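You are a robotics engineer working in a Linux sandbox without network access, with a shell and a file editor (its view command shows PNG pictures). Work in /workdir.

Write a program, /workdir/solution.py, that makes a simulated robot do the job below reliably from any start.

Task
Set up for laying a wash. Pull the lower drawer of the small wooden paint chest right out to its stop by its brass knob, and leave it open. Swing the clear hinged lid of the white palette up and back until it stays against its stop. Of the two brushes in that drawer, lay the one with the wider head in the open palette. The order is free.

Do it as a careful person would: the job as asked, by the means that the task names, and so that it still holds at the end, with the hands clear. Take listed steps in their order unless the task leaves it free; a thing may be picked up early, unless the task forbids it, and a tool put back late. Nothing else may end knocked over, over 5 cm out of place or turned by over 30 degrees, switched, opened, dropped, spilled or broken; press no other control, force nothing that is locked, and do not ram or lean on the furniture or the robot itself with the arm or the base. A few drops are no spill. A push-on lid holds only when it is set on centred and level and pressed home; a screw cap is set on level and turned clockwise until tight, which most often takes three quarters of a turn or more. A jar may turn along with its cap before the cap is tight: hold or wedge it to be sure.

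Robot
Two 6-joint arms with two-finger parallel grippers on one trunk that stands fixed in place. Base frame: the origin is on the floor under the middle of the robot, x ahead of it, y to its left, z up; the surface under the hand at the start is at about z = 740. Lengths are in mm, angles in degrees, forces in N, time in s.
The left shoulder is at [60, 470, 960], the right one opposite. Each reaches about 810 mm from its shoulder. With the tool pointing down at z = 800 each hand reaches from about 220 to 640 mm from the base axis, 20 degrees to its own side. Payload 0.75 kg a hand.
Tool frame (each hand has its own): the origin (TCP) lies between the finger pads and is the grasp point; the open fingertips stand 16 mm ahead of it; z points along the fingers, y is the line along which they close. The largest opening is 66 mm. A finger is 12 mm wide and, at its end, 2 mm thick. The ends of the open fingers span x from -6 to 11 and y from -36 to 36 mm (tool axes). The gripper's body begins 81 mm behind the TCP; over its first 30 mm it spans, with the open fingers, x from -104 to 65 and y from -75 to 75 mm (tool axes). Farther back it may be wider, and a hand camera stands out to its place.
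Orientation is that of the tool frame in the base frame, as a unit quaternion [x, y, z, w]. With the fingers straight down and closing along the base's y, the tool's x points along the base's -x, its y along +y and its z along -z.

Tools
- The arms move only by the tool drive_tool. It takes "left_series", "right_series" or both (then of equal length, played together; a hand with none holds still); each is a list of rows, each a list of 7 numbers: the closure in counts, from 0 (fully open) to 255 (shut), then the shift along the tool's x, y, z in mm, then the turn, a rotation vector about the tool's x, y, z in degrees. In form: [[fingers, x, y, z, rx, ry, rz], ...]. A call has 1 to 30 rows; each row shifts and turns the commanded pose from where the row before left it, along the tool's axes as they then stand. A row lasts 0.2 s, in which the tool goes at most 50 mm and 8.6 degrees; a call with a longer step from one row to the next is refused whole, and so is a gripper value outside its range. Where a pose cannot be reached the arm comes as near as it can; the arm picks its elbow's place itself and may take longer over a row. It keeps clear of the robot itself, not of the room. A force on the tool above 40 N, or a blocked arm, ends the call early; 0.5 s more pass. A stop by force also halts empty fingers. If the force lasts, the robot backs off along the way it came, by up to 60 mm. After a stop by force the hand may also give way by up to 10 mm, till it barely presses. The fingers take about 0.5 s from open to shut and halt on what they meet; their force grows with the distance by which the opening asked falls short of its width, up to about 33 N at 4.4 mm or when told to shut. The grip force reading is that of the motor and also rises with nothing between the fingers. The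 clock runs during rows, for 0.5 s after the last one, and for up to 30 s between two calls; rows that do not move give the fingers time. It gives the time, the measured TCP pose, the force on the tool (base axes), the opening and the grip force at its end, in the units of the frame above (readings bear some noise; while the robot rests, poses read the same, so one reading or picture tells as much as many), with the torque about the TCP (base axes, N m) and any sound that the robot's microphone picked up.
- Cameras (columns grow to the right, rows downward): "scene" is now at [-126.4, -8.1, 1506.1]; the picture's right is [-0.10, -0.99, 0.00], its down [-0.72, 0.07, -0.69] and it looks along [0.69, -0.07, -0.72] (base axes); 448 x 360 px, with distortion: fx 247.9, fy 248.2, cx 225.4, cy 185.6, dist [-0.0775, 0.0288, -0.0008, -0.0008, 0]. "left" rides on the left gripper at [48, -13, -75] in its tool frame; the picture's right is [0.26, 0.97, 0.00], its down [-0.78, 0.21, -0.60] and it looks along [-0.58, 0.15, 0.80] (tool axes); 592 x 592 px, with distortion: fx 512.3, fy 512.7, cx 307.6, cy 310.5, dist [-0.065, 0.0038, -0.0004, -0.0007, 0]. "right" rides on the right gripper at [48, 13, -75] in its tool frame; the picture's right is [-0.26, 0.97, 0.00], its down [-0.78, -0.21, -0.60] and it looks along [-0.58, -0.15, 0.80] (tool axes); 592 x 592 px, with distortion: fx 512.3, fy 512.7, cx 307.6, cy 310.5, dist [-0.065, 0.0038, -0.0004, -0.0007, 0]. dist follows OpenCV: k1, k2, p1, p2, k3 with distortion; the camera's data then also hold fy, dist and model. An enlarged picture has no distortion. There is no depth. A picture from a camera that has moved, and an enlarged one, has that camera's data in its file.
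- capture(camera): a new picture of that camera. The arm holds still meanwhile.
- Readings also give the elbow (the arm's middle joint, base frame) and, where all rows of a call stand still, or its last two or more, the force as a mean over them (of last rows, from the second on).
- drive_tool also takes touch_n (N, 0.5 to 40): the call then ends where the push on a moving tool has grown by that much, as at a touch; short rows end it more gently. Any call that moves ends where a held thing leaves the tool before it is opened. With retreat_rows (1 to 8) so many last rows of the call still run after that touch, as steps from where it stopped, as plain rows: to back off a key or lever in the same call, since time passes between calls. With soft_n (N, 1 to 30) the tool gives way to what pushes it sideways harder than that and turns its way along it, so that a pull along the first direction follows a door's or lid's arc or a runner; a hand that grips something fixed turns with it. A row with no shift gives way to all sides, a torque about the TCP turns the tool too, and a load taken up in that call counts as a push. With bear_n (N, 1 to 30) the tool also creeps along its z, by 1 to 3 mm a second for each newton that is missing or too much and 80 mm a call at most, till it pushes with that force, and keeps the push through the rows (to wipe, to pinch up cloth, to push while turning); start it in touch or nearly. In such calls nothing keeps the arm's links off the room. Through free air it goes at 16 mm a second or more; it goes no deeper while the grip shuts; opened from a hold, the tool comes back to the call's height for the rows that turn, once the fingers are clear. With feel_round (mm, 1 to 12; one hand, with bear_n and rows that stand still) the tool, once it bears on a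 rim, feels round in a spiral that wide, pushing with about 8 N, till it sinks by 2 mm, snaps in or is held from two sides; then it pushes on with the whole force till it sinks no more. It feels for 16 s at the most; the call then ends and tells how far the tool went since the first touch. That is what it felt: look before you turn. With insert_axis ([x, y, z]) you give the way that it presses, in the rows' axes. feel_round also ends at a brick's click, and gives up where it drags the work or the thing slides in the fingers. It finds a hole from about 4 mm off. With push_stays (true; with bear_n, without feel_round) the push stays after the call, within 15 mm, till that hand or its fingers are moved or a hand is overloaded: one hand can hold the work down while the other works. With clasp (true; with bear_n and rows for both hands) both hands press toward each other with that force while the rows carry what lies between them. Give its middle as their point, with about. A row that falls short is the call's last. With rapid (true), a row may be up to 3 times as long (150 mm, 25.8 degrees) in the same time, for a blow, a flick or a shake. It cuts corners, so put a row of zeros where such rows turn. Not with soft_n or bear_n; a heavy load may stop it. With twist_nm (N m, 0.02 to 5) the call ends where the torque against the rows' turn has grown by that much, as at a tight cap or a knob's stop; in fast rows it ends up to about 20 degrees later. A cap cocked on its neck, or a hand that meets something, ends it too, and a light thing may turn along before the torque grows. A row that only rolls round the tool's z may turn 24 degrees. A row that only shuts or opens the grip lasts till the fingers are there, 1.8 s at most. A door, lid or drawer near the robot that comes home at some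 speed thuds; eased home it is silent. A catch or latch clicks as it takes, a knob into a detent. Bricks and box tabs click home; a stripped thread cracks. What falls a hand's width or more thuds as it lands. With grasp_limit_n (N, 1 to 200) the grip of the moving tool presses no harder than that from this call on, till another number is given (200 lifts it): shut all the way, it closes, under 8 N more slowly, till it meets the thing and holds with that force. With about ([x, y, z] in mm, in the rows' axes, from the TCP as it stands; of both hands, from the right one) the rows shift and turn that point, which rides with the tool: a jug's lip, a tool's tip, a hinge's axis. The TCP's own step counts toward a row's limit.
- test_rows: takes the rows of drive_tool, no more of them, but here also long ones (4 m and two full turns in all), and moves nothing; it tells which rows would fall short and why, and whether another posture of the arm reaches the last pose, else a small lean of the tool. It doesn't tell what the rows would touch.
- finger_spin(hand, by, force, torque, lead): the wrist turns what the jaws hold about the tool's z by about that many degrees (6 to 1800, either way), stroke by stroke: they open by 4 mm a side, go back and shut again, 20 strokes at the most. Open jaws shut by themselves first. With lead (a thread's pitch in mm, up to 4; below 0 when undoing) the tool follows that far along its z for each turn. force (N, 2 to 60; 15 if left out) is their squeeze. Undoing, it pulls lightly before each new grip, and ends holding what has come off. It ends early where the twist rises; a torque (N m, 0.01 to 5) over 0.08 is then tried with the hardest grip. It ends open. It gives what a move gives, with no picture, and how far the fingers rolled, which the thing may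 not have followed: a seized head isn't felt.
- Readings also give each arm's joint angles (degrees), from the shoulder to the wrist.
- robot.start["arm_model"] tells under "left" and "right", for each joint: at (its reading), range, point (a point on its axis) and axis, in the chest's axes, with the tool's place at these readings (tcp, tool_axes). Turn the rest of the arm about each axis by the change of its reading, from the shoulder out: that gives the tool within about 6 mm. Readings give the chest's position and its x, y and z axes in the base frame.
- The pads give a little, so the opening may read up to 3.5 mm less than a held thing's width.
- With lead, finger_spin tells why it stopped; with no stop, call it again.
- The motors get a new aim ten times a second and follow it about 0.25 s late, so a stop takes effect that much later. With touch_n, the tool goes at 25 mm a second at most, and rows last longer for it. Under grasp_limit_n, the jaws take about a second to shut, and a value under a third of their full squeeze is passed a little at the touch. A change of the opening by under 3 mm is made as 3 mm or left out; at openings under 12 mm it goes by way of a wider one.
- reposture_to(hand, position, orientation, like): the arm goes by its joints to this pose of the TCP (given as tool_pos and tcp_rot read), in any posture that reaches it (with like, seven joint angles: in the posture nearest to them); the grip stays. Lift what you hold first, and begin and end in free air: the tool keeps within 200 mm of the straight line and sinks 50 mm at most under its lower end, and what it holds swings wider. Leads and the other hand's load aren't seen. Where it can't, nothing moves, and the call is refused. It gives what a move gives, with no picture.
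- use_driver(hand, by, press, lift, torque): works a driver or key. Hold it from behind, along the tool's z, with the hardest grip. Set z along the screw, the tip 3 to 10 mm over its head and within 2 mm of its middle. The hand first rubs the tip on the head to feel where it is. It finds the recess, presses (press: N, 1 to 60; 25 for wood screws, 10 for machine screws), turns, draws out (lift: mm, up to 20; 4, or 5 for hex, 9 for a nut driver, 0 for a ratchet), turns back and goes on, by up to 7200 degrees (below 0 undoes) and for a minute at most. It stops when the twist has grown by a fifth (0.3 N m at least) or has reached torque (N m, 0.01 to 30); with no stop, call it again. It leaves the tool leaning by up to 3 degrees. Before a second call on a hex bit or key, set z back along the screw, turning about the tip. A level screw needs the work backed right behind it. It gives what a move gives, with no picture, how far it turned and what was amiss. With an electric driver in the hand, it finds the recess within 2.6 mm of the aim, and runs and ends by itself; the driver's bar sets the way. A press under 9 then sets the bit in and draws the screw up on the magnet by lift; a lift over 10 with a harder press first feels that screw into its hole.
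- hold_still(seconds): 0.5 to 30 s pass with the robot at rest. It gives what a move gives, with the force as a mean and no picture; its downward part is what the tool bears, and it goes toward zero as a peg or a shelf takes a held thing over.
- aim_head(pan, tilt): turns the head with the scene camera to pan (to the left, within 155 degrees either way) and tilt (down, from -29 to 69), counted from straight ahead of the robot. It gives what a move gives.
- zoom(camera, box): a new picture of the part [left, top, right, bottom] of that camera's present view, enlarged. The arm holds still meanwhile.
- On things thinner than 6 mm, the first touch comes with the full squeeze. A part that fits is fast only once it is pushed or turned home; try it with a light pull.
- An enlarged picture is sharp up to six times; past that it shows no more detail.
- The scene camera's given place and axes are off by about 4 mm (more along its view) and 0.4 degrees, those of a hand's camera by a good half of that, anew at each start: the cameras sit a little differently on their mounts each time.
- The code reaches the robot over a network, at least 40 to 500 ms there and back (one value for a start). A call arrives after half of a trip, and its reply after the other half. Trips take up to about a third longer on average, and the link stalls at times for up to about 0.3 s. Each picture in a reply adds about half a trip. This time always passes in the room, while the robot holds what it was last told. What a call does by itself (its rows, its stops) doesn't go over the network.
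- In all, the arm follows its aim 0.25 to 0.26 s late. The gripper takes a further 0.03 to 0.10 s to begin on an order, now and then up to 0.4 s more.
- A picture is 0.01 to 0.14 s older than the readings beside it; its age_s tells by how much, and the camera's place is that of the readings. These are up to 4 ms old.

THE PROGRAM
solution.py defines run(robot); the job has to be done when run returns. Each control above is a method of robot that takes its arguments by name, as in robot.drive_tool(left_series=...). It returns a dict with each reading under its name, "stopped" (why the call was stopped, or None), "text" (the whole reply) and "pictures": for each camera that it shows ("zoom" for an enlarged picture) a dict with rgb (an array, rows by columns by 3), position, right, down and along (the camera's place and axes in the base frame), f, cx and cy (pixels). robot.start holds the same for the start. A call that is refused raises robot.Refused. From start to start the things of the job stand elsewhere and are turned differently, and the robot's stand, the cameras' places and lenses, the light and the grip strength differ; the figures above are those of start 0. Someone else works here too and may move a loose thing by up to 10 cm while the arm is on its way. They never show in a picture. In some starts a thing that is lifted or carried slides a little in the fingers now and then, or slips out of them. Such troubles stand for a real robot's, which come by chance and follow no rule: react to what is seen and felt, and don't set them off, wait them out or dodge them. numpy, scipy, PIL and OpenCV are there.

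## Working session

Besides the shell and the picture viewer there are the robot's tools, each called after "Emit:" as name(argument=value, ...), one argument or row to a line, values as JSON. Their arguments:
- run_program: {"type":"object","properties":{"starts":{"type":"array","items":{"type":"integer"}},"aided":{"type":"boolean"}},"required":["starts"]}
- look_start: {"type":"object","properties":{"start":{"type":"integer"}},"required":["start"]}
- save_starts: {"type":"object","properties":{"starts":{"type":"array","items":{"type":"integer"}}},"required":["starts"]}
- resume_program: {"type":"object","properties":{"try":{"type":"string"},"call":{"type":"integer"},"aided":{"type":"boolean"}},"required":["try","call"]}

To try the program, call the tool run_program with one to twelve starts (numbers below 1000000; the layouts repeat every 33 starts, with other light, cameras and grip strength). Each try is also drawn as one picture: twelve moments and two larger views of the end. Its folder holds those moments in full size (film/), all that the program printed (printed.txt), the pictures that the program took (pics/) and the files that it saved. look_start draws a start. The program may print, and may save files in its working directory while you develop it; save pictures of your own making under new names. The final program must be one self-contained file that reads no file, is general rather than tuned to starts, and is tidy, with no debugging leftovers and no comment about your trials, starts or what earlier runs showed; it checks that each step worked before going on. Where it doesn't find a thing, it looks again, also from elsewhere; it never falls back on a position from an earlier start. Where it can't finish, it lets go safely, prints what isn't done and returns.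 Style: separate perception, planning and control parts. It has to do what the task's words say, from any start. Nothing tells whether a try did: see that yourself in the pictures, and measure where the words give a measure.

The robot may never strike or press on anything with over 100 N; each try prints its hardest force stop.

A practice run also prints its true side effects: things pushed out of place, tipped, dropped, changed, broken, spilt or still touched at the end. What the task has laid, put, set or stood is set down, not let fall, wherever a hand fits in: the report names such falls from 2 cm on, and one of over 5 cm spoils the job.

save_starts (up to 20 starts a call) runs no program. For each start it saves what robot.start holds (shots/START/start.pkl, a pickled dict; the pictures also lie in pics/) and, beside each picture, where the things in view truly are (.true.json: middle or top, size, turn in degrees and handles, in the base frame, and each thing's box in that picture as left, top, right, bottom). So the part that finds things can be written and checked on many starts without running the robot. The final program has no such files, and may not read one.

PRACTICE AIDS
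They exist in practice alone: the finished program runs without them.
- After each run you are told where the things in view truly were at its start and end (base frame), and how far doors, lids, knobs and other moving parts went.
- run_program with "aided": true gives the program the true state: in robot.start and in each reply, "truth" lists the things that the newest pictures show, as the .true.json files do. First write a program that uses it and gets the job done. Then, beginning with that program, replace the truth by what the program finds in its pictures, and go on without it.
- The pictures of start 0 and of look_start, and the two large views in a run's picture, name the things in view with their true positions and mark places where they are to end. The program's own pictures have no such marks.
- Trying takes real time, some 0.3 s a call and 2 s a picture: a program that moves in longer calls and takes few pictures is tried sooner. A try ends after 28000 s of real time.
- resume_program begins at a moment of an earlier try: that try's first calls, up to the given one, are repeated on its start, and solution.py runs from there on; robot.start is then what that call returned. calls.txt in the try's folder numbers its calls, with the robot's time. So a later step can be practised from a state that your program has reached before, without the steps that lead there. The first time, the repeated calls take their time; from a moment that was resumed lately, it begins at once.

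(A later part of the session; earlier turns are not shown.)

```bash
cd /workdir && ls && ls dev src && wc -l src/*
```

```text
build.sh
dev
last.py
mont.py
pics
runs
shots
solution.py
src
start0
summ.py
v
dev:
__pycache__
cam.py
ctl.py
dbg.py
dims.py
e_b.py
e_fast.py
e_lever.py
e_mu.py
e_pad.py
e_pry.py
e_wedge.py
e_wedge2.py
errm.py
fitfr.py
kin.py
knob.py
layouts.py
lib.py
pryb.py
rim.py
rim2.py
t_per.py
t_plan.py
tape.py
twist1.py

src:
0_geometry.py
1_perception.py
2_planning.py
3_control.py
4_job.py
  188 src/0_geometry.py
  235 src/1_perception.py
  358 src/2_planning.py
  138 src/3_control.py
   69 src/4_job.py
  988 total
```

```bash
cd /workdir && cat src/0_geometry.py src/1_perception.py
```

```text
"""Set up for laying a wash: open the palette and the lower drawer, lay the wide brush in the palette.

The parts are geometry, perception, planning, control and the job itself.
Lengths are in mm, angles in degrees, forces in N; poses are 4 x 4 matrices in the base frame.
"""
import itertools
from collections import namedtuple

import cv2
import numpy as np
from scipy import ndimage
from scipy.optimize import least_squares
from scipy.spatial.transform import Rotation

# ======================================================================================
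# Geometry: the shapes of the things and of the arms
# ======================================================================================

TABLE_Z = 740.0

# Palette frame: origin under the tray's middle, x toward the lid's tab, z as in the base frame.
TRAY_HALF = np.array([107.0, 156.0])
TRAY_TOP = 773.0
RIM_HALF = np.array([105.5, 154.3])
RIM_Z = 771.0
DIVIDER_Y = 122.0
LID_HALF = np.array([112.0, 161.0])
LID_Z = (775.0, 787.0)
TAB_X = 127.0
HINGE = np.array([-113.0, 0.0, 753.0])
LID_STOP = 109.0

# Chest frame: origin under the lower knob of the shut chest, x into the chest.
KNOB_Z = 781.0
UPPER_KNOB_Z = 847.0
KNOB_SIZE = 21.2
CHEST_FRONT = 19.0
BOARD_HALF = np.array([122.5, 192.5])
BOARD_MIDDLE = 128.0
BOARD_Z = 892.0
DRAWER_TRAVEL = 155.0
DRAWER_FLOOR = 756.0

SIDES = {"left": 1.0, "right": -1.0}
FULL_OPENING = 66.0
TIP = 16.0
JOINT_LOW = np.array([-175.0, -104, 2, -175, -105, -175])
JOINT_HIGH = np.array([175.0, 70, 178, 175, 126, 175])
X, Y, Z = np.eye(3)


class Trouble(Exception):
    """A step did not work."""


def norm(v):
    return np.linalg.norm(v, axis=-1)


def unit(v):
    return v / norm(v)[..., None]


def wrap(angle):
    return (angle + 180.0) % 360.0 - 180.0


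def azimuth(v):
    return np.degrees(np.arctan2(v[..., 1], v[..., 0]))


def points(x, y, z):
    return np.stack(np.broadcast_arrays(x, y, z), -1).astype(float)


def grid(*values):
    """Every combination of the values, one array for each argument."""
    return np.array(list(itertools.product(*values)), float).T


def spin(axis, angle):
    a = np.radians(np.asarray(angle, float))[..., None, None]
    k = np.cross(np.eye(3), axis)
    return np.eye(3) + np.sin(a) * k + (1 - np.cos(a)) * (k @ k)


def pose(rot=np.eye(3), pos=np.zeros(3)):
    pos = np.asarray(pos, float)
    out = np.zeros(np.broadcast_shapes(rot.shape[:-2], pos.shape[:-1]) + (4, 4))
    out[..., :3, :3], out[..., :3, 3], out[..., 3, 3] = rot, pos, 1.0
    return out


def shift(by):
    return pose(pos=by)


def flat_pose(x, y, yaw):
    return pose(spin(Z, yaw), points(x, y, 0.0))


def yaw_of(frame):
    return azimuth(frame[..., :3, 0])


def turned_about(point, rot):
    return shift(point) @ pose(rot) @ shift(-point)


def small_turn(degrees):
    return Rotation.from_rotvec(np.radians(degrees)).as_matrix()


def turn_between(a, b):
    """The rotation vector that takes pose a to pose b, in a's axes."""
    return np.degrees(Rotation.from_matrix(a[:3, :3].T @ b[:3, :3]).as_rotvec())


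def place(frame, local):
    """Points given in a frame, in the base frame."""
    return (frame[..., :3, :3] @ np.asarray(local, float)[..., None])[..., 0] + frame[..., :3, 3]


def apart(a, b):
    """How far two poses of a thing differ: distance, and difference in heading."""
    return norm(a[..., :2, 3] - b[..., :2, 3]), abs(wrap(yaw_of(a) - yaw_of(b)))


def blend(a, b, count):
    turn = turn_between(a, b)
    return np.array([pose(a[:3, :3] @ small_turn(turn * t), a[:3, 3] + (b - a)[:3, 3] * t)
                     for t in np.linspace(0, 1, count)])


def tool_rot(heading, dip, roll=0.0):
    """Fingers pointing along a heading and dipped below level; without roll the jaws close level."""
    return spin(Z, heading) @ spin(Y, dip) @ spin(X, roll) @ spin(Y, 90.0)


class ArmModel:
    """Kinematics of one arm. Its errors are six joint offsets, a shift of the shoulder,
    and a shift and a turn of the hand camera on its mount."""

    UPPER = np.array([59.55, 0.0, 300.0])
    FORE = 300.0
    HAND = 199.8

    def __init__(self, name, errors=np.zeros(15)):
        side = SIDES[name]
        self.name = name
        self.offsets = errors[:6]
        self.signs = np.array([-side, 1, 1, -side, 1, -side])
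        self.shoulder = np.array([60.0, 470.0 * side, 960.0]) + errors[6:9]
        self.lens = np.array([48.0, -13.0 * side, -75.0])
        self.gaze = np.array([-0.58, 0.15 * side, 0.80])
        self.mount = shift(errors[9:12]) @ turned_about(self.lens, small_turn(errors[12:]))

    def links(self, joints):
        """Tool pose, elbow and wrist at these joint readings."""
        a = np.moveaxis((joints + self.offsets) * self.signs, -1, 0)
        rot = spin(Z, a[0]) @ spin(Y, a[1])
        elbow = self.shoulder + rot @ self.UPPER
        rot = rot @ spin(Y, a[2] - 90)
        wrist = elbow + rot[..., 0] * self.FORE
        rot = rot @ spin(X, a[3]) @ spin(Y, a[4]) @ spin(X, a[5])
        return pose(rot @ spin(Y, 90), wrist + rot[..., 0] * self.HAND), elbow, wrist

    def tool(self, joints):
        return self.links(joints)[0]

    def solve(self, tool, bend):
        """Joint readings for tool poses, with the wrist bent one way (1) or the other (-1); NaN out of reach."""
        wrist = tool[..., :3, 3] - self.HAND * tool[..., :3, 2] - self.shoulder
        upper, out, span = norm(self.UPPER), norm(wrist[..., :2]), norm(wrist)
        span = np.where((span < upper + self.FORE - 3) & (span > 150), span, np.nan)
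        rise = np.arctan2(wrist[..., 2], out) + np.arccos((upper**2 + span**2 - self.FORE**2) / (2 * upper * span))
        fall = np.degrees(np.arctan2(upper * np.sin(rise) - wrist[..., 2], out - upper * np.cos(rise)))
        lean = np.degrees(np.arctan2(self.UPPER[2], self.UPPER[0]) - rise)
        m = spin(Y, -fall) @ spin(Z, -azimuth(wrist)) @ tool[..., :3, :3] @ spin(Y, -90)
        hand = np.degrees([np.arctan2(bend * m[..., 1, 0], -bend * m[..., 2, 0]),
                           bend * np.arccos(np.clip(m[..., 0, 0], -1, 1)),
                           np.arctan2(bend * m[..., 0, 1], bend * m[..., 0, 2])])
        return np.stack([azimuth(wrist), lean, fall - lean + 90, *hand], -1) * self.signs - self.offsets

    def levers(self, joints):
        """How far the fingertips go for a degree of each joint (6 x 3)."""
        tips = place(self.tool(joints + 0.01 * np.eye(7, 6)), TIP * Z)
        return (tips[:6] - tips[6]) / 0.01
# ======================================================================================
# Perception: from pictures to poses
# ======================================================================================


class View:
    """One picture with its camera."""

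    def __init__(self, picture):
        u, _, vt = np.linalg.svd(np.array([picture[k] for k in ("right", "down", "along")], float).T)
        self.rgb = np.ascontiguousarray(picture["rgb"], np.uint8)
        self.pose = pose(u @ vt, picture["position"])
        self.focal = np.array([picture["f"], picture.get("fy") or picture["f"]], float)
        self.centre = np.array([picture["cx"], picture["cy"]], float)
        self.size = np.array(self.rgb.shape[1::-1])
        self.dist = np.zeros(5) if picture.get("dist") is None else np.array(picture["dist"], float)

    @property
    def position(self):
        return self.pose[:3, 3]

    def _distort(self, xy):
        k1, k2, p1, p2 = self.dist[:4]
        x, y = xy[..., 0], xy[..., 1]
        r = np.minimum(x * x + y * y, 2.5)
        gain = 1 + k1 * r + k2 * r * r
        return np.stack([x * gain + 2 * p1 * x * y + p2 * (r + 2 * x * x),
                         y * gain + 2 * p2 * x * y + p1 * (r + 2 * y * y)], -1)

    def pixels(self, spots):
        local = (spots - self.position) @ self.pose[:3, :3]
        xy = np.clip(local[..., :2] / np.maximum(local[..., 2:], 1.0), -5, 5)
        return self._distort(xy) * self.focal + self.centre

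    def rays(self, pixels):
        seen = (np.asarray(pixels, float) - self.centre) / self.focal
        xy = seen
        for _ in range(6):
            xy = xy + seen - self._distort(xy)
        return unit(points(xy[..., 0], xy[..., 1], 1.0) @ self.pose[:3, :3].T)

    def colours(self, spots):
        """The colours seen at a two-dimensional array of places; NaN outside the picture."""
        uv = self.pixels(spots).astype(np.float32)
        return cv2.remap(self.rgb.astype(np.float32), uv[..., 0], uv[..., 1], cv2.INTER_LINEAR,
                         borderValue=(np.nan,) * 3)

    def box_around(self, spots):
        """A part of the picture, of the picture's own shape, that holds these places."""
        uv = self.pixels(spots).reshape(-1, 2)
        half = self.size / 2 * np.clip((np.ptp(uv, axis=0) / self.size).max(), 1 / 6, 1)
        middle = np.clip((uv.min(0) + uv.max(0)) / 2, half, self.size - half)
        return [float(v) for v in (*(middle - half), *(middle + half))]


def at_height(origin, rays, z):
    return origin + rays * (z - origin[2]) / rays[..., 2:]


def lightness(rgb):
    return np.log(rgb.min(-1) + 15.0)


def light_rectangles(view, half, z, count=3):
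    """The likeliest poses of a light, level rectangle on a darker ground."""
    step, radius = 5.0, 130
    gaze = yaw_of(view.pose) + 90
    middle = place(flat_pose(0, 0, gaze), 600 * X)
    ticks = np.arange(-radius, radius + 1) * step
    cells = np.rint(half / step).astype(int)
    found = []
    for yaw in gaze + np.arange(-90, 90, 3.0):
        frame = flat_pose(middle[0], middle[1], yaw)
        top = np.log(view.colours(place(frame, points(ticks[:, None], ticks, z))).mean(-1) + 15)
        sides = []
        for axis, sign in itertools.product((0, 1), (1, -1)):
            slope = np.nan_to_num(ndimage.gaussian_filter1d(top, 1.3, axis, order=1))
            edge = ndimage.uniform_filter1d(np.clip(sign * slope, -0.02, 0.08), 2 * cells[1 - axis], 1 - axis)
            sides.append(np.roll(ndimage.maximum_filter1d(edge, 3, axis), sign * cells[axis], axis))
        score = ndimage.gaussian_filter(np.sum(sides, 0), 1.0)
        i, j = np.unravel_index(score.argmax(), score.shape)
        found.append((score[i, j], frame @ flat_pose(ticks[i], ticks[j], 0)))
    best = []
    for _, frame in sorted(found, key=lambda item: -item[0]):
        if all(apart(frame, other)[0] > 40 or apart(frame, other)[1] > 8 for other in best):
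            best.append(frame)
    return best[:count]


# ---- the palette ----

RimMarks = namedtuple("RimMarks", "origin rays normals")
RIM_STRETCHES = 88


def mark_rim(view, palette, search):
    """Sight lines to the bright bead of the tray's rim, near where this pose puts it."""
    across = np.arange(-search - 5, search + 5.1, 0.25)
    spots, normals = [], []
    for normal in (X, -X, Y, -Y):
        along = np.cross(Z, normal)
        out, length = abs(normal[:2]) @ RIM_HALF, abs(along[:2]) @ RIM_HALF
        count = int(length // 10 - 1.5) * 2
        stations = (np.arange(count * 5) - count * 2.5 + 0.5) * 2
        strip = place(palette, RIM_Z * Z + stations[:, None, None] * along + (out + across)[:, None] * normal)
        profiles = np.median(lightness(view.colours(strip)).reshape(count, 5, -1), 1)
        slope = np.nan_to_num(ndimage.gaussian_filter1d(profiles, 2.5, order=1)) * 4
        rise, fall = np.maximum(slope, 0), np.maximum(-slope, 0)
        ridge = np.max([np.sqrt(np.roll(rise, k, 1) * np.roll(fall, -k, 1)) for k in range(7, 12)], 0)
        ridge = ndimage.gaussian_filter1d(ridge, 1.5) * (abs(across) <= search)
        for i in np.flatnonzero(ridge.max(1) > 0.025):
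            spots.append(strip[5 * i + 2, ridge[i].argmax()])
            normals.append(normal[:2])
    return RimMarks(view.position, np.reshape(spots, (-1, 3)) - view.position, np.reshape(normals, (-1, 2)))


def rim_misses(marks, palette):
    origin = place(np.linalg.inv(palette), marks.origin)
    spots = at_height(origin, marks.rays @ palette[:3, :3], RIM_Z)
    return (spots[:, :2] * marks.normals).sum(1) - abs(marks.normals) @ RIM_HALF


def fit_rim(view, guess, searches=(16, 6, 3)):
    """The level pose of the tray near a guess, and the share of its rim that bears it out."""
    def moved(x):
        return shift(x[3] * unit(place(guess, RIM_Z * Z) - view.position)) @ guess @ flat_pose(*x[:3])

    x = np.zeros(4)
    for search in searches:
        marks = mark_rim(view, moved(x), search)
        x = least_squares(lambda x: np.r_[rim_misses(marks, moved(x)), x * [0.002, 0.002, 0.002, 0.05]],
                          x, loss="cauchy", f_scale=search / 8).x
    return guess @ flat_pose(*x[:3]), (abs(rim_misses(marks, moved(x))) < 0.8).sum() / RIM_STRETCHES


def paint_at(view, frame, ys, z):
    """How much the colour varies along some strips across the tray."""
    rgb = np.log(view.colours(place(frame, points(np.arange(-80, 81, 2.0), ys[:, None], z))) + 15)
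    return np.nan_to_num((rgb - rgb.mean(-1, keepdims=True)).std(1)).mean()


def face_tab(view, palette):
    """The tray's pose turned so that x points at the tab: the empty brush well then lies toward +y."""
    well = np.arange(DIVIDER_Y + 5, RIM_HALF[1] - 5, 2.0)
    return min((palette, palette @ flat_pose(0, 0, 180)),
               key=lambda frame: sum(paint_at(view, frame, well, z) for z in (TABLE_Z + 5, RIM_Z)))


# ---- the arms' own errors ----

def paint_features(view, palette):
    spots = points(np.arange(-160, 160, 0.7)[:, None], np.arange(-210, 210, 0.7), TABLE_Z + 6)
    grey = np.nan_to_num(view.colours(place(palette, spots))).mean(-1).astype(np.uint8)
    keys, codes = cv2.SIFT_create(contrastThreshold=0.015).detectAndCompute(grey, None)
    return np.array([spots[round(k.pt[1]), round(k.pt[0])] for k in keys]), codes


def match_paint(reference, view, palette):
    """Places on the tray's floor (palette frame) and the hand camera's sight lines to them, or None."""
    spots, codes = paint_features(view, palette)
    if len(spots) < 20:
        return None
    pairs = [(a.queryIdx, a.trainIdx) for a, b in cv2.BFMatcher().knnMatch(reference[1], codes, 2)
             if a.distance < 0.8 * b.distance]
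    if len(pairs) < 20:
        return None
    known, seen = reference[0][[i for i, _ in pairs]], spots[[j for _, j in pairs]]
    agree = cv2.findHomography(known[:, :2], seen[:, :2], cv2.RANSAC, 4.0)[1].ravel() > 0
    if agree.sum() < 20:
        return None
    return known[agree], place(palette, seen[agree]) - view.position


def fit_arm(name, looks, overview, palette):
    """An arm's true kinematics, from (joints, view) pairs in which its camera sees the tray.
    Also gives the share of the rim marks that the result explains."""
    spread = np.array([1.5, 0.5, 0.5, 3, 3, 3, 5, 5, 1, 1.5, 1.5, 1.5, 0.2, 0.2, 0.2])
    joints = np.array([q for q, _ in looks])
    read = ArmModel(name).tool(joints)

    def as_seen(errors):
        model = ArmModel(name, errors)
        return read @ np.linalg.inv(model.tool(joints) @ model.mount) @ palette

    def solve(misses, errors, scale):
        def cost(errors):
            m = np.concatenate(misses(as_seen(errors))) / scale
            return np.r_[0.5 * np.sign(m) * np.sqrt(np.log1p(m * m)), errors / spread]
        return least_squares(cost, errors, x_scale=spread, max_nfev=40).x

    def paint_misses(frames):
        return [(at_height(place(np.linalg.inv(f), view.position), m[1] @ f[:3, :3], TABLE_Z + 6) - m[0]).ravel()
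                for f, (_, view), m in zip(frames, looks, matches) if m]

    reference = paint_features(overview, palette)
    matches = [match_paint(reference, view, palette) for _, view in looks]
    if sum(m is not None for m in matches) < 3:
        return ArmModel(name), 0.0
    errors = solve(paint_misses, np.zeros(15), 15.0)
    for search in (6, 3):
        marks = [mark_rim(view, f, search) for (_, view), f in zip(looks, as_seen(errors))]
        errors = solve(lambda frames: list(map(rim_misses, marks, frames)), errors, search / 6)
    misses = np.concatenate(list(map(rim_misses, marks, as_seen(errors))))
    return ArmModel(name, errors), (abs(misses) < 0.8).mean()


# ---- the chest ----

def brassiness(rgb):
    red, green, blue = np.moveaxis(rgb + 4.0, -1, 0)
    return (green - blue) / (green + blue), (red - green) / (red + green)


def fit_chest(view, guess):
    """The chest's pose from the two knobs, one above the other, and the level seams of its front; or None."""
    ys, zs = np.arange(-170, 170.1, 1.0), np.arange(TABLE_Z - 10, BOARD_Z - 20, 1.0)

    def front(frame, depth):
        return np.nan_to_num(view.colours(place(frame, points(depth, ys, zs[:, None]))))

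    def seams(frame):
        return (np.diff(np.log(front(frame, CHEST_FRONT) + 15).mean(1), axis=0) ** 2).sum()

    chest = guess
    for _ in range(2):
        yellow, red = brassiness(cv2.GaussianBlur(front(chest, 0.0), (0, 0), 1.0))
        blobs = ndimage.gaussian_filter(yellow - red, 5.0) - ndimage.gaussian_filter(yellow - red, 12.0)
        gap = int(UPPER_KNOB_Z - KNOB_Z)
        pairs = np.minimum(blobs[:-gap], blobs[gap:])
        i, j = np.unravel_index(pairs.argmax(), pairs.shape)
        if pairs[i, j] < 0.03:
            return None
        knob = at_height(view.position, place(chest, [0, ys[j], zs[i]]) - view.position, KNOB_Z)
        chest = max(flat_pose(knob[0], knob[1], yaw_of(chest) + np.arange(-6, 6.1, 0.25)), key=seams)
    return chest
```

```bash
cd /workdir && cat src/2_planning.py
```

```text
# ======================================================================================
# Planning: from poses to joint paths
# ======================================================================================

# ---- what is in the way ----

Box = namedtuple("Box", "frame low high")
Move = namedtuple("Move", "name joints score")
FAR = 3000.0
ROOM = [Box(pose(), (-FAR, -FAR, 0), (FAR, FAR, TABLE_Z))]
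TABLE_EDGE = flat_pose(0, 0, -4.6) @ shift(-416 * X)
TRUNK = [Box(pose(), (-FAR, -620, 795), (177, 620, 835)),
         Box(pose(), (-FAR, -130, 0), (-30, 130, 1700)),
         *(Box(shift([60, 470 * side, 0]), (-150, -90, 800), (90, 90, 930)) for side in SIDES.values())]


def tray_boxes(palette):
    x, y = TRAY_HALF
    return [Box(palette, (-x, -y, 0), (x, y, TRAY_TOP))]


def lid_frame(palette, angle):
    return palette @ turned_about(HINGE, spin(Y, -np.asarray(angle, float)))


def lid_boxes(palette, angle):
    frame, (x, y) = lid_frame(palette, angle), LID_HALF
    return [Box(frame, (-x, -y, LID_Z[0]), (x, y, LID_Z[1])), Box(frame, (x, -30, 778), (TAB_X, 30, 782))]


def palette_boxes(palette, angle):
    return [*tray_boxes(palette), *lid_boxes(palette, angle)]


def chest_boxes(chest):
    """The chest with its upper knob, and the things that lie and stand behind and beside it."""
    return [Box(chest, (CHEST_FRONT, -197, 0), (270, 197, BOARD_Z)),
            Box(chest, (3, -197, BOARD_Z - 8), (270, 197, BOARD_Z + 2)),
            Box(chest, (-10, -11, UPPER_KNOB_Z - 11), (CHEST_FRONT, 11, UPPER_KNOB_Z + 11)),
            Box(chest, (60, -FAR, 0), (FAR, -197, 1000)),
            Box(chest, (85, 197, 0), (FAR, FAR, 800)),
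            Box(chest, (200, -FAR, 0), (FAR, FAR, FAR))]


def drawer_boxes(chest, travel):
    frame = chest @ shift(points(-np.asarray(travel, float), 0, 0))
    return [Box(frame, (CHEST_FRONT, -186, 0), (CHEST_FRONT + 14, 186, 814)),
            Box(frame, (CHEST_FRONT, 170, 0), (200, 186, 810)),
            Box(frame, (CHEST_FRONT, -186, 0), (200, -170, 810)),
            Box(frame, (CHEST_FRONT, -186, 0), (200, 186, DRAWER_FLOOR)),
            Box(frame, (-10, -11, KNOB_Z - 11), (CHEST_FRONT, 11, KNOB_Z + 11))]


def arm_boxes(model, joints):
    tool, elbow, wrist = model.links(joints)
    boxes = [Box(tool, (-105, -75, -230), (65, 75, -70)), Box(tool, (-28, -58, -70), (28, 58, TIP))]
    for a, b in ((model.shoulder, elbow), (elbow, wrist)):
        rot = tool_rot(azimuth(b - a), -np.degrees(np.arcsin(unit(b - a)[2])))
        boxes.append(Box(pose(rot, a), (-55, -45, -30), (55, 45, norm(b - a) + 30)))
    return boxes


def finger_points(opening, backs=(0, 6, 14, 24, 36, 50, 70, 90)):
    """Points on the four long edges of both fingers (2 x n x 3, tool frame); the first four are the tip's."""
    back, edge, outer = grid(backs, (-1, 1), (0, 1))
    finger = points(edge * np.minimum(6 + 0.4 * back, 28),
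                    opening / 2 + outer * np.minimum(2 + 0.46 * back, 26), TIP - back)
    return np.array([finger * [1, -1, 1], finger])


BODY = np.array([*((x, y, -95, 17) for x in (-6, 22) for y in (-60, -30, 0, 30, 60)),
                 (52, -13, -84, 14), (52, 13, -84, 14), (-80, 0, -105, 28), (-80, 0, -135, 28), (-45, 0, -125, 28),
                 (0, 0, -130, 38), (0, 0, -165, 40), (0, 0, -200, 42)], float)


def gaps(spots, boxes):
    """The distance of each spot from the nearest box; below zero inside one."""
    least = np.full(spots.shape[:-1], FAR)
    for frame, low, high in boxes:
        local = (spots - frame[..., None, :3, 3]) @ frame[..., :3, :3]
        out = np.maximum(np.subtract(low, local), np.subtract(local, high))
        least = np.minimum(least, norm(np.maximum(out, 0)) + np.minimum(out.max(-1), 0))
    return least


def carried(tool, local):
    return local @ np.swapaxes(tool[..., :3, :3], -1, -2) + tool[..., None, :3, 3]


def clearance(model, joints, opening, boxes, work=(), load=np.zeros((0, 3))):
    """How far an arm and its load stay from the boxes; from the work, only the fingers need not."""
    tool, elbow, wrist = model.links(joints)
    along = np.linspace(0, 0.85, 6)[:, None]
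    body = np.concatenate([carried(tool, BODY[:, :3]), elbow[..., None, :] + along * (wrist - elbow)[..., None, :]], -2)
    radii = np.r_[BODY[:, 3], [40.0] * len(along)]
    fingers = carried(tool, np.vstack([*finger_points(opening), load]))
    return np.minimum((gaps(body, [*boxes, *work]) - radii).min(-1), gaps(fingers, boxes).min(-1))


def rate_paths(model, tools, opening, boxes, work=(), cost=0.0, load=np.zeros((0, 3))):
    """Joint paths for candidate tool paths (k x n x 4 x 4), in both bends of the wrist, and a score for each:
    roomy and relaxed is high, impossible is minus infinity."""
    joints = np.concatenate([model.solve(tools, bend) for bend in (1, -1)])
    spare = np.minimum(joints - JOINT_LOW, JOINT_HIGH - joints).min((1, 2))
    jumps = abs(np.diff(joints, axis=1, prepend=joints[:, :1])).max((1, 2))
    straight = abs(joints[..., 4]).min(1)
    able = np.flatnonzero((spare > 5) & (jumps < 50) & (straight > 10))
    score = np.full(len(joints), -np.inf)
    if len(able):
        room = clearance(model, joints[able], opening, boxes, work, load).min(1)
        strain = (np.maximum(55 - joints[able, :, 2].min(1), 0) * 0.4 + np.maximum(25 - straight[able], 0) * 0.5
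                  + abs(joints[able][..., [3, 5]]).max(1).sum(-1) * 0.02)
        price = np.tile(np.broadcast_to(cost, len(tools)), 2)[able]
        score[able] = np.where(room > 3, np.minimum(room, 25) - strain - price, -np.inf)
    return joints, score


def best_path(model, tools, *conditions, **more):
    joints, score = rate_paths(model, tools, *conditions, **more)
    return Move(model.name, joints[score.argmax()], score.max())


def total(moves):
    return sum(move.score for move in moves)


def shortfall(moves):
    return sum(min(move.score - 18, 0) for move in moves)


# ---- through free air ----

def plan_transit(model, start, goal, opening, boxes, load=np.zeros((0, 3))):
    """Joint waypoints from start to goal that keep clear of the boxes: the shortest of many tried detours."""
    weight = np.array([1, 1, 0.8, 0.3, 0.4, 0.2])
    ends = np.array([start, goal])
    tight = clearance(model, ends, opening, boxes, load=load) - 2

    def free(a, b):
        joints = np.linspace(a, b, int(norm((b - a) * weight) / 1.5) + 2)
        need = np.minimum((tight + 0.8 * norm((joints[:, None] - ends) * weight)).min(1), 30)
        return all((clearance(model, joints[::n], opening, boxes, load=load) >= need[::n]).all() for n in (6, 1))

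    chance = np.random.default_rng(0)
    routes = [ends]
    for reach in np.linspace(0.15, 1.5, 400):
        detours = ends + reach * (chance.normal(size=(2, 6)) * [12, 10, 15, 25, 25, 15] + [0, -35, 10, 0, 0, 0])
        routes.append(np.array([start, *np.clip(detours, JOINT_LOW + 15, JOINT_HIGH - 15), goal]))
    for route in routes:
        if all(map(free, route[:-1], route[1:])):
            return route
    raise Trouble(f"the {model.name} arm finds no free way")


def parked(model):
    return model.solve(pose(tool_rot(0, 90), [300, 640 * SIDES[model.name], 1080]), 1)


def plan_looks(model, target, distance, boxes, count):
    """Joints from which the hand camera sees a target: the easiest, then those most unlike the ones before."""
    heading, dip, roll = grid(np.arange(-60, 61, 20), np.arange(30, 131, 20), np.arange(-180, 180, 45))
    rot = tool_rot(azimuth(target - model.shoulder) + heading, dip, roll)
    rot = rot[(rot @ model.gaze)[:, 2] < -0.6]
    tools = pose(rot, target - rot @ (model.lens + distance * model.gaze))[:, None]
    joints, score = rate_paths(model, tools, FULL_OPENING, boxes)
    good = np.argsort(-score)[:(score > score.max() - 6).sum()]
    joints = joints[good, 0]
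    joints = joints[clearance(model, joints, FULL_OPENING, boxes) > 45]
    chosen = list(joints[:1])
    while 0 < len(chosen) < min(count, len(joints)):
        chosen.append(joints[norm((joints[:, None] - chosen) * [2, 2, 2, 1, 1, 0.7]).min(1).argmax()])
    return chosen


def through(*stretches):
    """Candidate tool paths (k x n x 4 x 4) from single poses and from stretches of poses."""
    return np.concatenate([s if s.ndim == 4 else s[:, None] for s in stretches], 1)


# ---- the palette between both hands ----

FORK_OPENING = 50.0


def hands_along(models, palette, side):
    """The arms for a front corner of the palette and for the rear corner across from it."""
    diagonal = palette[:3, :3] @ points(TRAY_HALF[0], side * TRAY_HALF[1], 0)
    return sorted(models.values(), key=lambda model: -model.shoulder @ diagonal)


def plan_fork(model, corner, way, boxes):
    """A steep hand takes a corner of the lid between its open fingers and stays with it along the palette's way.
    The path runs: above, off, on at each pose of the way, off, above."""
    out = unit(points(*corner, 0))
    dip, roll, lean = grid((70, 80, 92), (0, 180), (0, -18, 18))
    spot = points(*(corner * LID_HALF), LID_Z[1] - 3) - out * (FORK_OPENING / 2 + 3)
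    on = (pose(spin(out, lean) @ tool_rot(azimuth(-out), dip, roll), spot)
          @ shift(points(16 * np.cos(np.radians(roll)), 0, 25 - TIP)))
    off, above = shift(20 * out) @ on, shift(26 * out + 70 * Z) @ on
    tools = through(way[0] @ above, way[0] @ off, way @ on[:, None], way[-1] @ off, way[-1] @ above)
    cost = (dip - 70) * (0.4 if corner[0] > 0 else 0.1) + abs(lean) * 0.2
    return best_path(model, tools, FULL_OPENING, boxes, ROOM, cost)


def plan_shove(models, start, goal, boxes):
    """Both hands slide the palette, held by two opposite corners."""
    way = blend(start, goal, 4)
    return max(([plan_fork(model, sign * np.array([1, side]), way, boxes)
                 for sign, model in zip((1, -1), hands_along(models, way[1], side))] for side in (1, -1)), key=total)


def plan_pry(models, palette, boxes):
    """The lid's catch is stronger than the tray is heavy, and only the pads grip the tray. So one open hand takes
    a front corner, holds the side wall down with one pad and rolls until its other finger has raised the lid's edge.
    The other hand backs the opposite corner. The paths run: above, off, on (through the roll), off, above."""
    toe, dips, rolls = 21.0, np.array([36.0, 39, 42]), np.linspace(9, 31, 4)
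    work = [*ROOM, *palette_boxes(palette, 0)]
    options = []
    for side in (1, -1):
        front, rear = hands_along(models, palette, side)
        rot = spin(X, -side * rolls) @ tool_rot(180 + side * toe, dips[:, None])
        pad, lifter = points(0, -side * FULL_OPENING / 2, TIP), points(-6, side * FULL_OPENING / 2, TIP)
        spot = points(TRAY_HALF[0] - 1 - (rot[:, :1] @ (lifter - pad))[..., 0], side * TRAY_HALF[1], TABLE_Z + 12)
        on = pose(rot, spot) @ shift(-pad)
        off, above = shift([15, 15 * side, 2]), shift([28, 28 * side, 70])
        tools = through(above @ on[:, 0], off @ on[:, 0], on, off @ on[:, -1], above @ on[:, -1])
        options.append([best_path(front, palette @ tools, FULL_OPENING, boxes, work, (dips - 48) * 2),
                        plan_fork(rear, -np.array([1, side]), palette[None], boxes)])
    return max(options, key=total)


# ---- the lid and the drawer ----

SWING_ANGLES = np.linspace(20, LID_STOP, 7)


def plan_swing(models, palette, boxes):
    """Open jaws straddle the lid's edge: one finger lifts it, the other eases it onto its stop. The path runs:
    above, off, under the edge, lifted, then the swing angles, and out."""
    edges = [(TAB_X, 0, 0, 0), *((LID_HALF[0], y, 0, 6) for y in (-110, 110)),
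             *((60, side * LID_HALF[1], 90 * side, 6) for side in (1, -1))]
    edge, skew, roll, tilt, slew = grid(range(len(edges)), (0, -25, 25), (90, -90), (-25, 0), (0, -35, 35))
    x, y, facing, cost = np.array(edges)[edge.astype(int)].T
    overhang = np.where(edge == 0, TAB_X, LID_HALF[0]) - TRAY_HALF[0]
    rim = flat_pose(x, y, facing)

    rot = spin(Y, -17) @ tool_rot(180 + skew, 0, roll)
    lower = shift(points(0, np.sign(rot[:, 2, 1]) * FULL_OPENING / 2, -TIP))
    lead = 6 * np.sin(np.radians(abs(skew)))
    entry = [rim @ pose(rot, points(out + lead, 0, z)) @ lower
             for out, z in ((35, 835), (14, 764), (3 - 0.8 * overhang, 768), (-1 - 0.8 * overhang, 786))]

    share = np.linspace(0, 1, len(SWING_ANGLES))
    rot = (spin(Y, -10 - np.outer(tilt - 10, share))
           @ tool_rot(180 + skew[:, None] + np.outer(slew - skew, share), 0, roll[:, None]))
    straddle = pose(rot, np.mean(LID_Z) * Z) @ shift((32 - TIP) * Z)
    arc = lid_frame(pose(), SWING_ANGLES) @ rim[:, None] @ straddle
    tools = palette @ through(*entry, arc, arc[:, -1] @ shift(-60 * Z))
    work = [*ROOM, *palette_boxes(palette, np.r_[0, 0, 0, 0, SWING_ANGLES, LID_STOP])]
    cost = cost - 8 + abs(skew) * 0.1 + abs(slew - skew) * 0.05
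    return max((best_path(model, tools, FULL_OPENING, boxes, work, cost) for model in models.values()),
               key=lambda move: move.score)


KNOB_OPENING = 44.0
PULLS = np.array([0, 25, 70, 115, DRAWER_TRAVEL + 6, DRAWER_TRAVEL + 18])


def plan_pull(models, chest, travel, boxes):
    """The path runs: off the knob, on it through the pulls that are still to be made, and up."""
    heading, dip = grid((0, -10, 10), (28, 36, 44, 52))
    travels = np.maximum(PULLS, travel)
    on = pose(tool_rot(heading, dip)[:, None], points(-travels - 1, 0, KNOB_Z))
    tools = chest @ through(on[:, 0] @ shift(-60 * Z), on, shift([-15, 0, 50]) @ on[:, -1])
    work = [*ROOM, *chest_boxes(chest), *drawer_boxes(chest, np.r_[travel, travels, DRAWER_TRAVEL])]
    cost = abs(heading) * 0.4 + (dip - 28) * 0.25
    return max((best_path(model, tools, KNOB_OPENING, boxes, work, cost) for model in models.values()),
               key=lambda move: move.score)


# ---- where the palette should lie ----

def outline(half, z, count=9):
    ticks = np.linspace(-1, 1, count)
    return np.vstack([points(a * half[0], b * half[1], z) for s in (1, -1) for a, b in ((s, ticks), (ticks, s))])


def places_around(frame, distances, turns):
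    distance, bearing, turn = grid(distances, np.arange(0, 360, 30), turns)
    keep = (distance > 0) | (bearing == 0)
    return (shift(spin(Z, bearing)[..., 0] * distance[:, None]) @ frame @ flat_pose(0, 0, turn))[keep]


def supported(places, home, chest):
    """Whether places lie well within the table's front edge, or no nearer to it than the palette was."""
    def depth(frames):
        return place(np.linalg.inv(chest @ TABLE_EDGE), frames[..., :3, 3])[..., 0]
    return depth(places) >= min(depth(home), 130) - 1


def best_place(models, palette, places, bonus, merit, boxes):
    """The place that is best for the next steps, counting the effort and the risk of getting there."""
    distance, turn = apart(places, palette)
    bonus = bonus - distance * 0.04 - turn * 0.06 - 6 * (distance + turn > 1)
    best, most = None, -np.inf
    for i in np.argsort(-bonus):
        if bonus[i] <= most + 4:
            break
        worth = bonus[i]
        for moves in merit(places[i]):
            worth += shortfall(moves)
            if worth <= most:
                break
        if worth > most and distance[i] + turn[i] > 1:
            worth += shortfall(plan_shove(models, palette, places[i], boxes))
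        if worth > most:
            best, most = places[i], worth
    return best


def plan_open_place(models, palette, home, chest, boxes):
    """Where the palette is to end: near its own place, with room for its lid and for the open drawer."""
    def merit(spot):
        yield [plan_pull(models, chest, 0, [*TRUNK, *palette_boxes(spot, LID_STOP)])]
        yield [plan_swing(models, spot, boxes)]

    around = [*TRUNK, *chest_boxes(chest), *drawer_boxes(chest, DRAWER_TRAVEL + 6)]
    shape = np.vstack([*carried(lid_frame(pose(), [0, 3, 10, 20, 60, 100, LID_STOP]),
                                np.vstack([outline(LID_HALF, LID_Z[1]), points(TAB_X, [-30, 30], 780)]))])
    for distances in ((0, 15, 30, 42), (60, 85, 110, 140, 170)):
        places = places_around(home, distances, np.arange(-24, 25, 8))
        distance, turn = apart(palette, home)
        if distance < distances[-1] + 5 and turn < 27:
            places = np.concatenate([[palette], places])
        room = gaps(carried(places, shape), around).min(-1)
        bonus = np.where((room > 4) & supported(places, home, chest),
                         np.minimum(room, 18) - np.maximum(apart(places, home)[0] - 32, 0) * 0.3, -np.inf)
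        spot = best_place(models, palette, places, bonus, merit, boxes)
        if spot is not None:
            return spot
    raise Trouble("there is no place where the palette can stand open")


def plan_pry_place(models, palette, end, chest, boxes):
    """Where the catch is to be undone; if it can be, where the palette is or where it is to end."""
    def merit(spot):
        yield plan_pry(models, spot, boxes)
        if sum(apart(spot, end)) > 1:
            yield plan_shove(models, spot, end, boxes)

    places = np.concatenate([[end], places_around(palette, (0, 35, 70, 110), np.arange(-48, 49, 12))])
    way = np.array([blend(palette, spot, 4)[1:] for spot in places])
    room = gaps(carried(way, outline(LID_HALF, LID_Z[0])), boxes).min((1, 2))
    bonus = np.where((room > 15) & supported(places, palette, chest), -4.0 * (sum(apart(places, end)) > 1), -np.inf)
    spot = best_place(models, palette, places, bonus, merit, boxes)
    if spot is None:
        raise Trouble("the hands cannot get at the palette's corners")
    return spot
```

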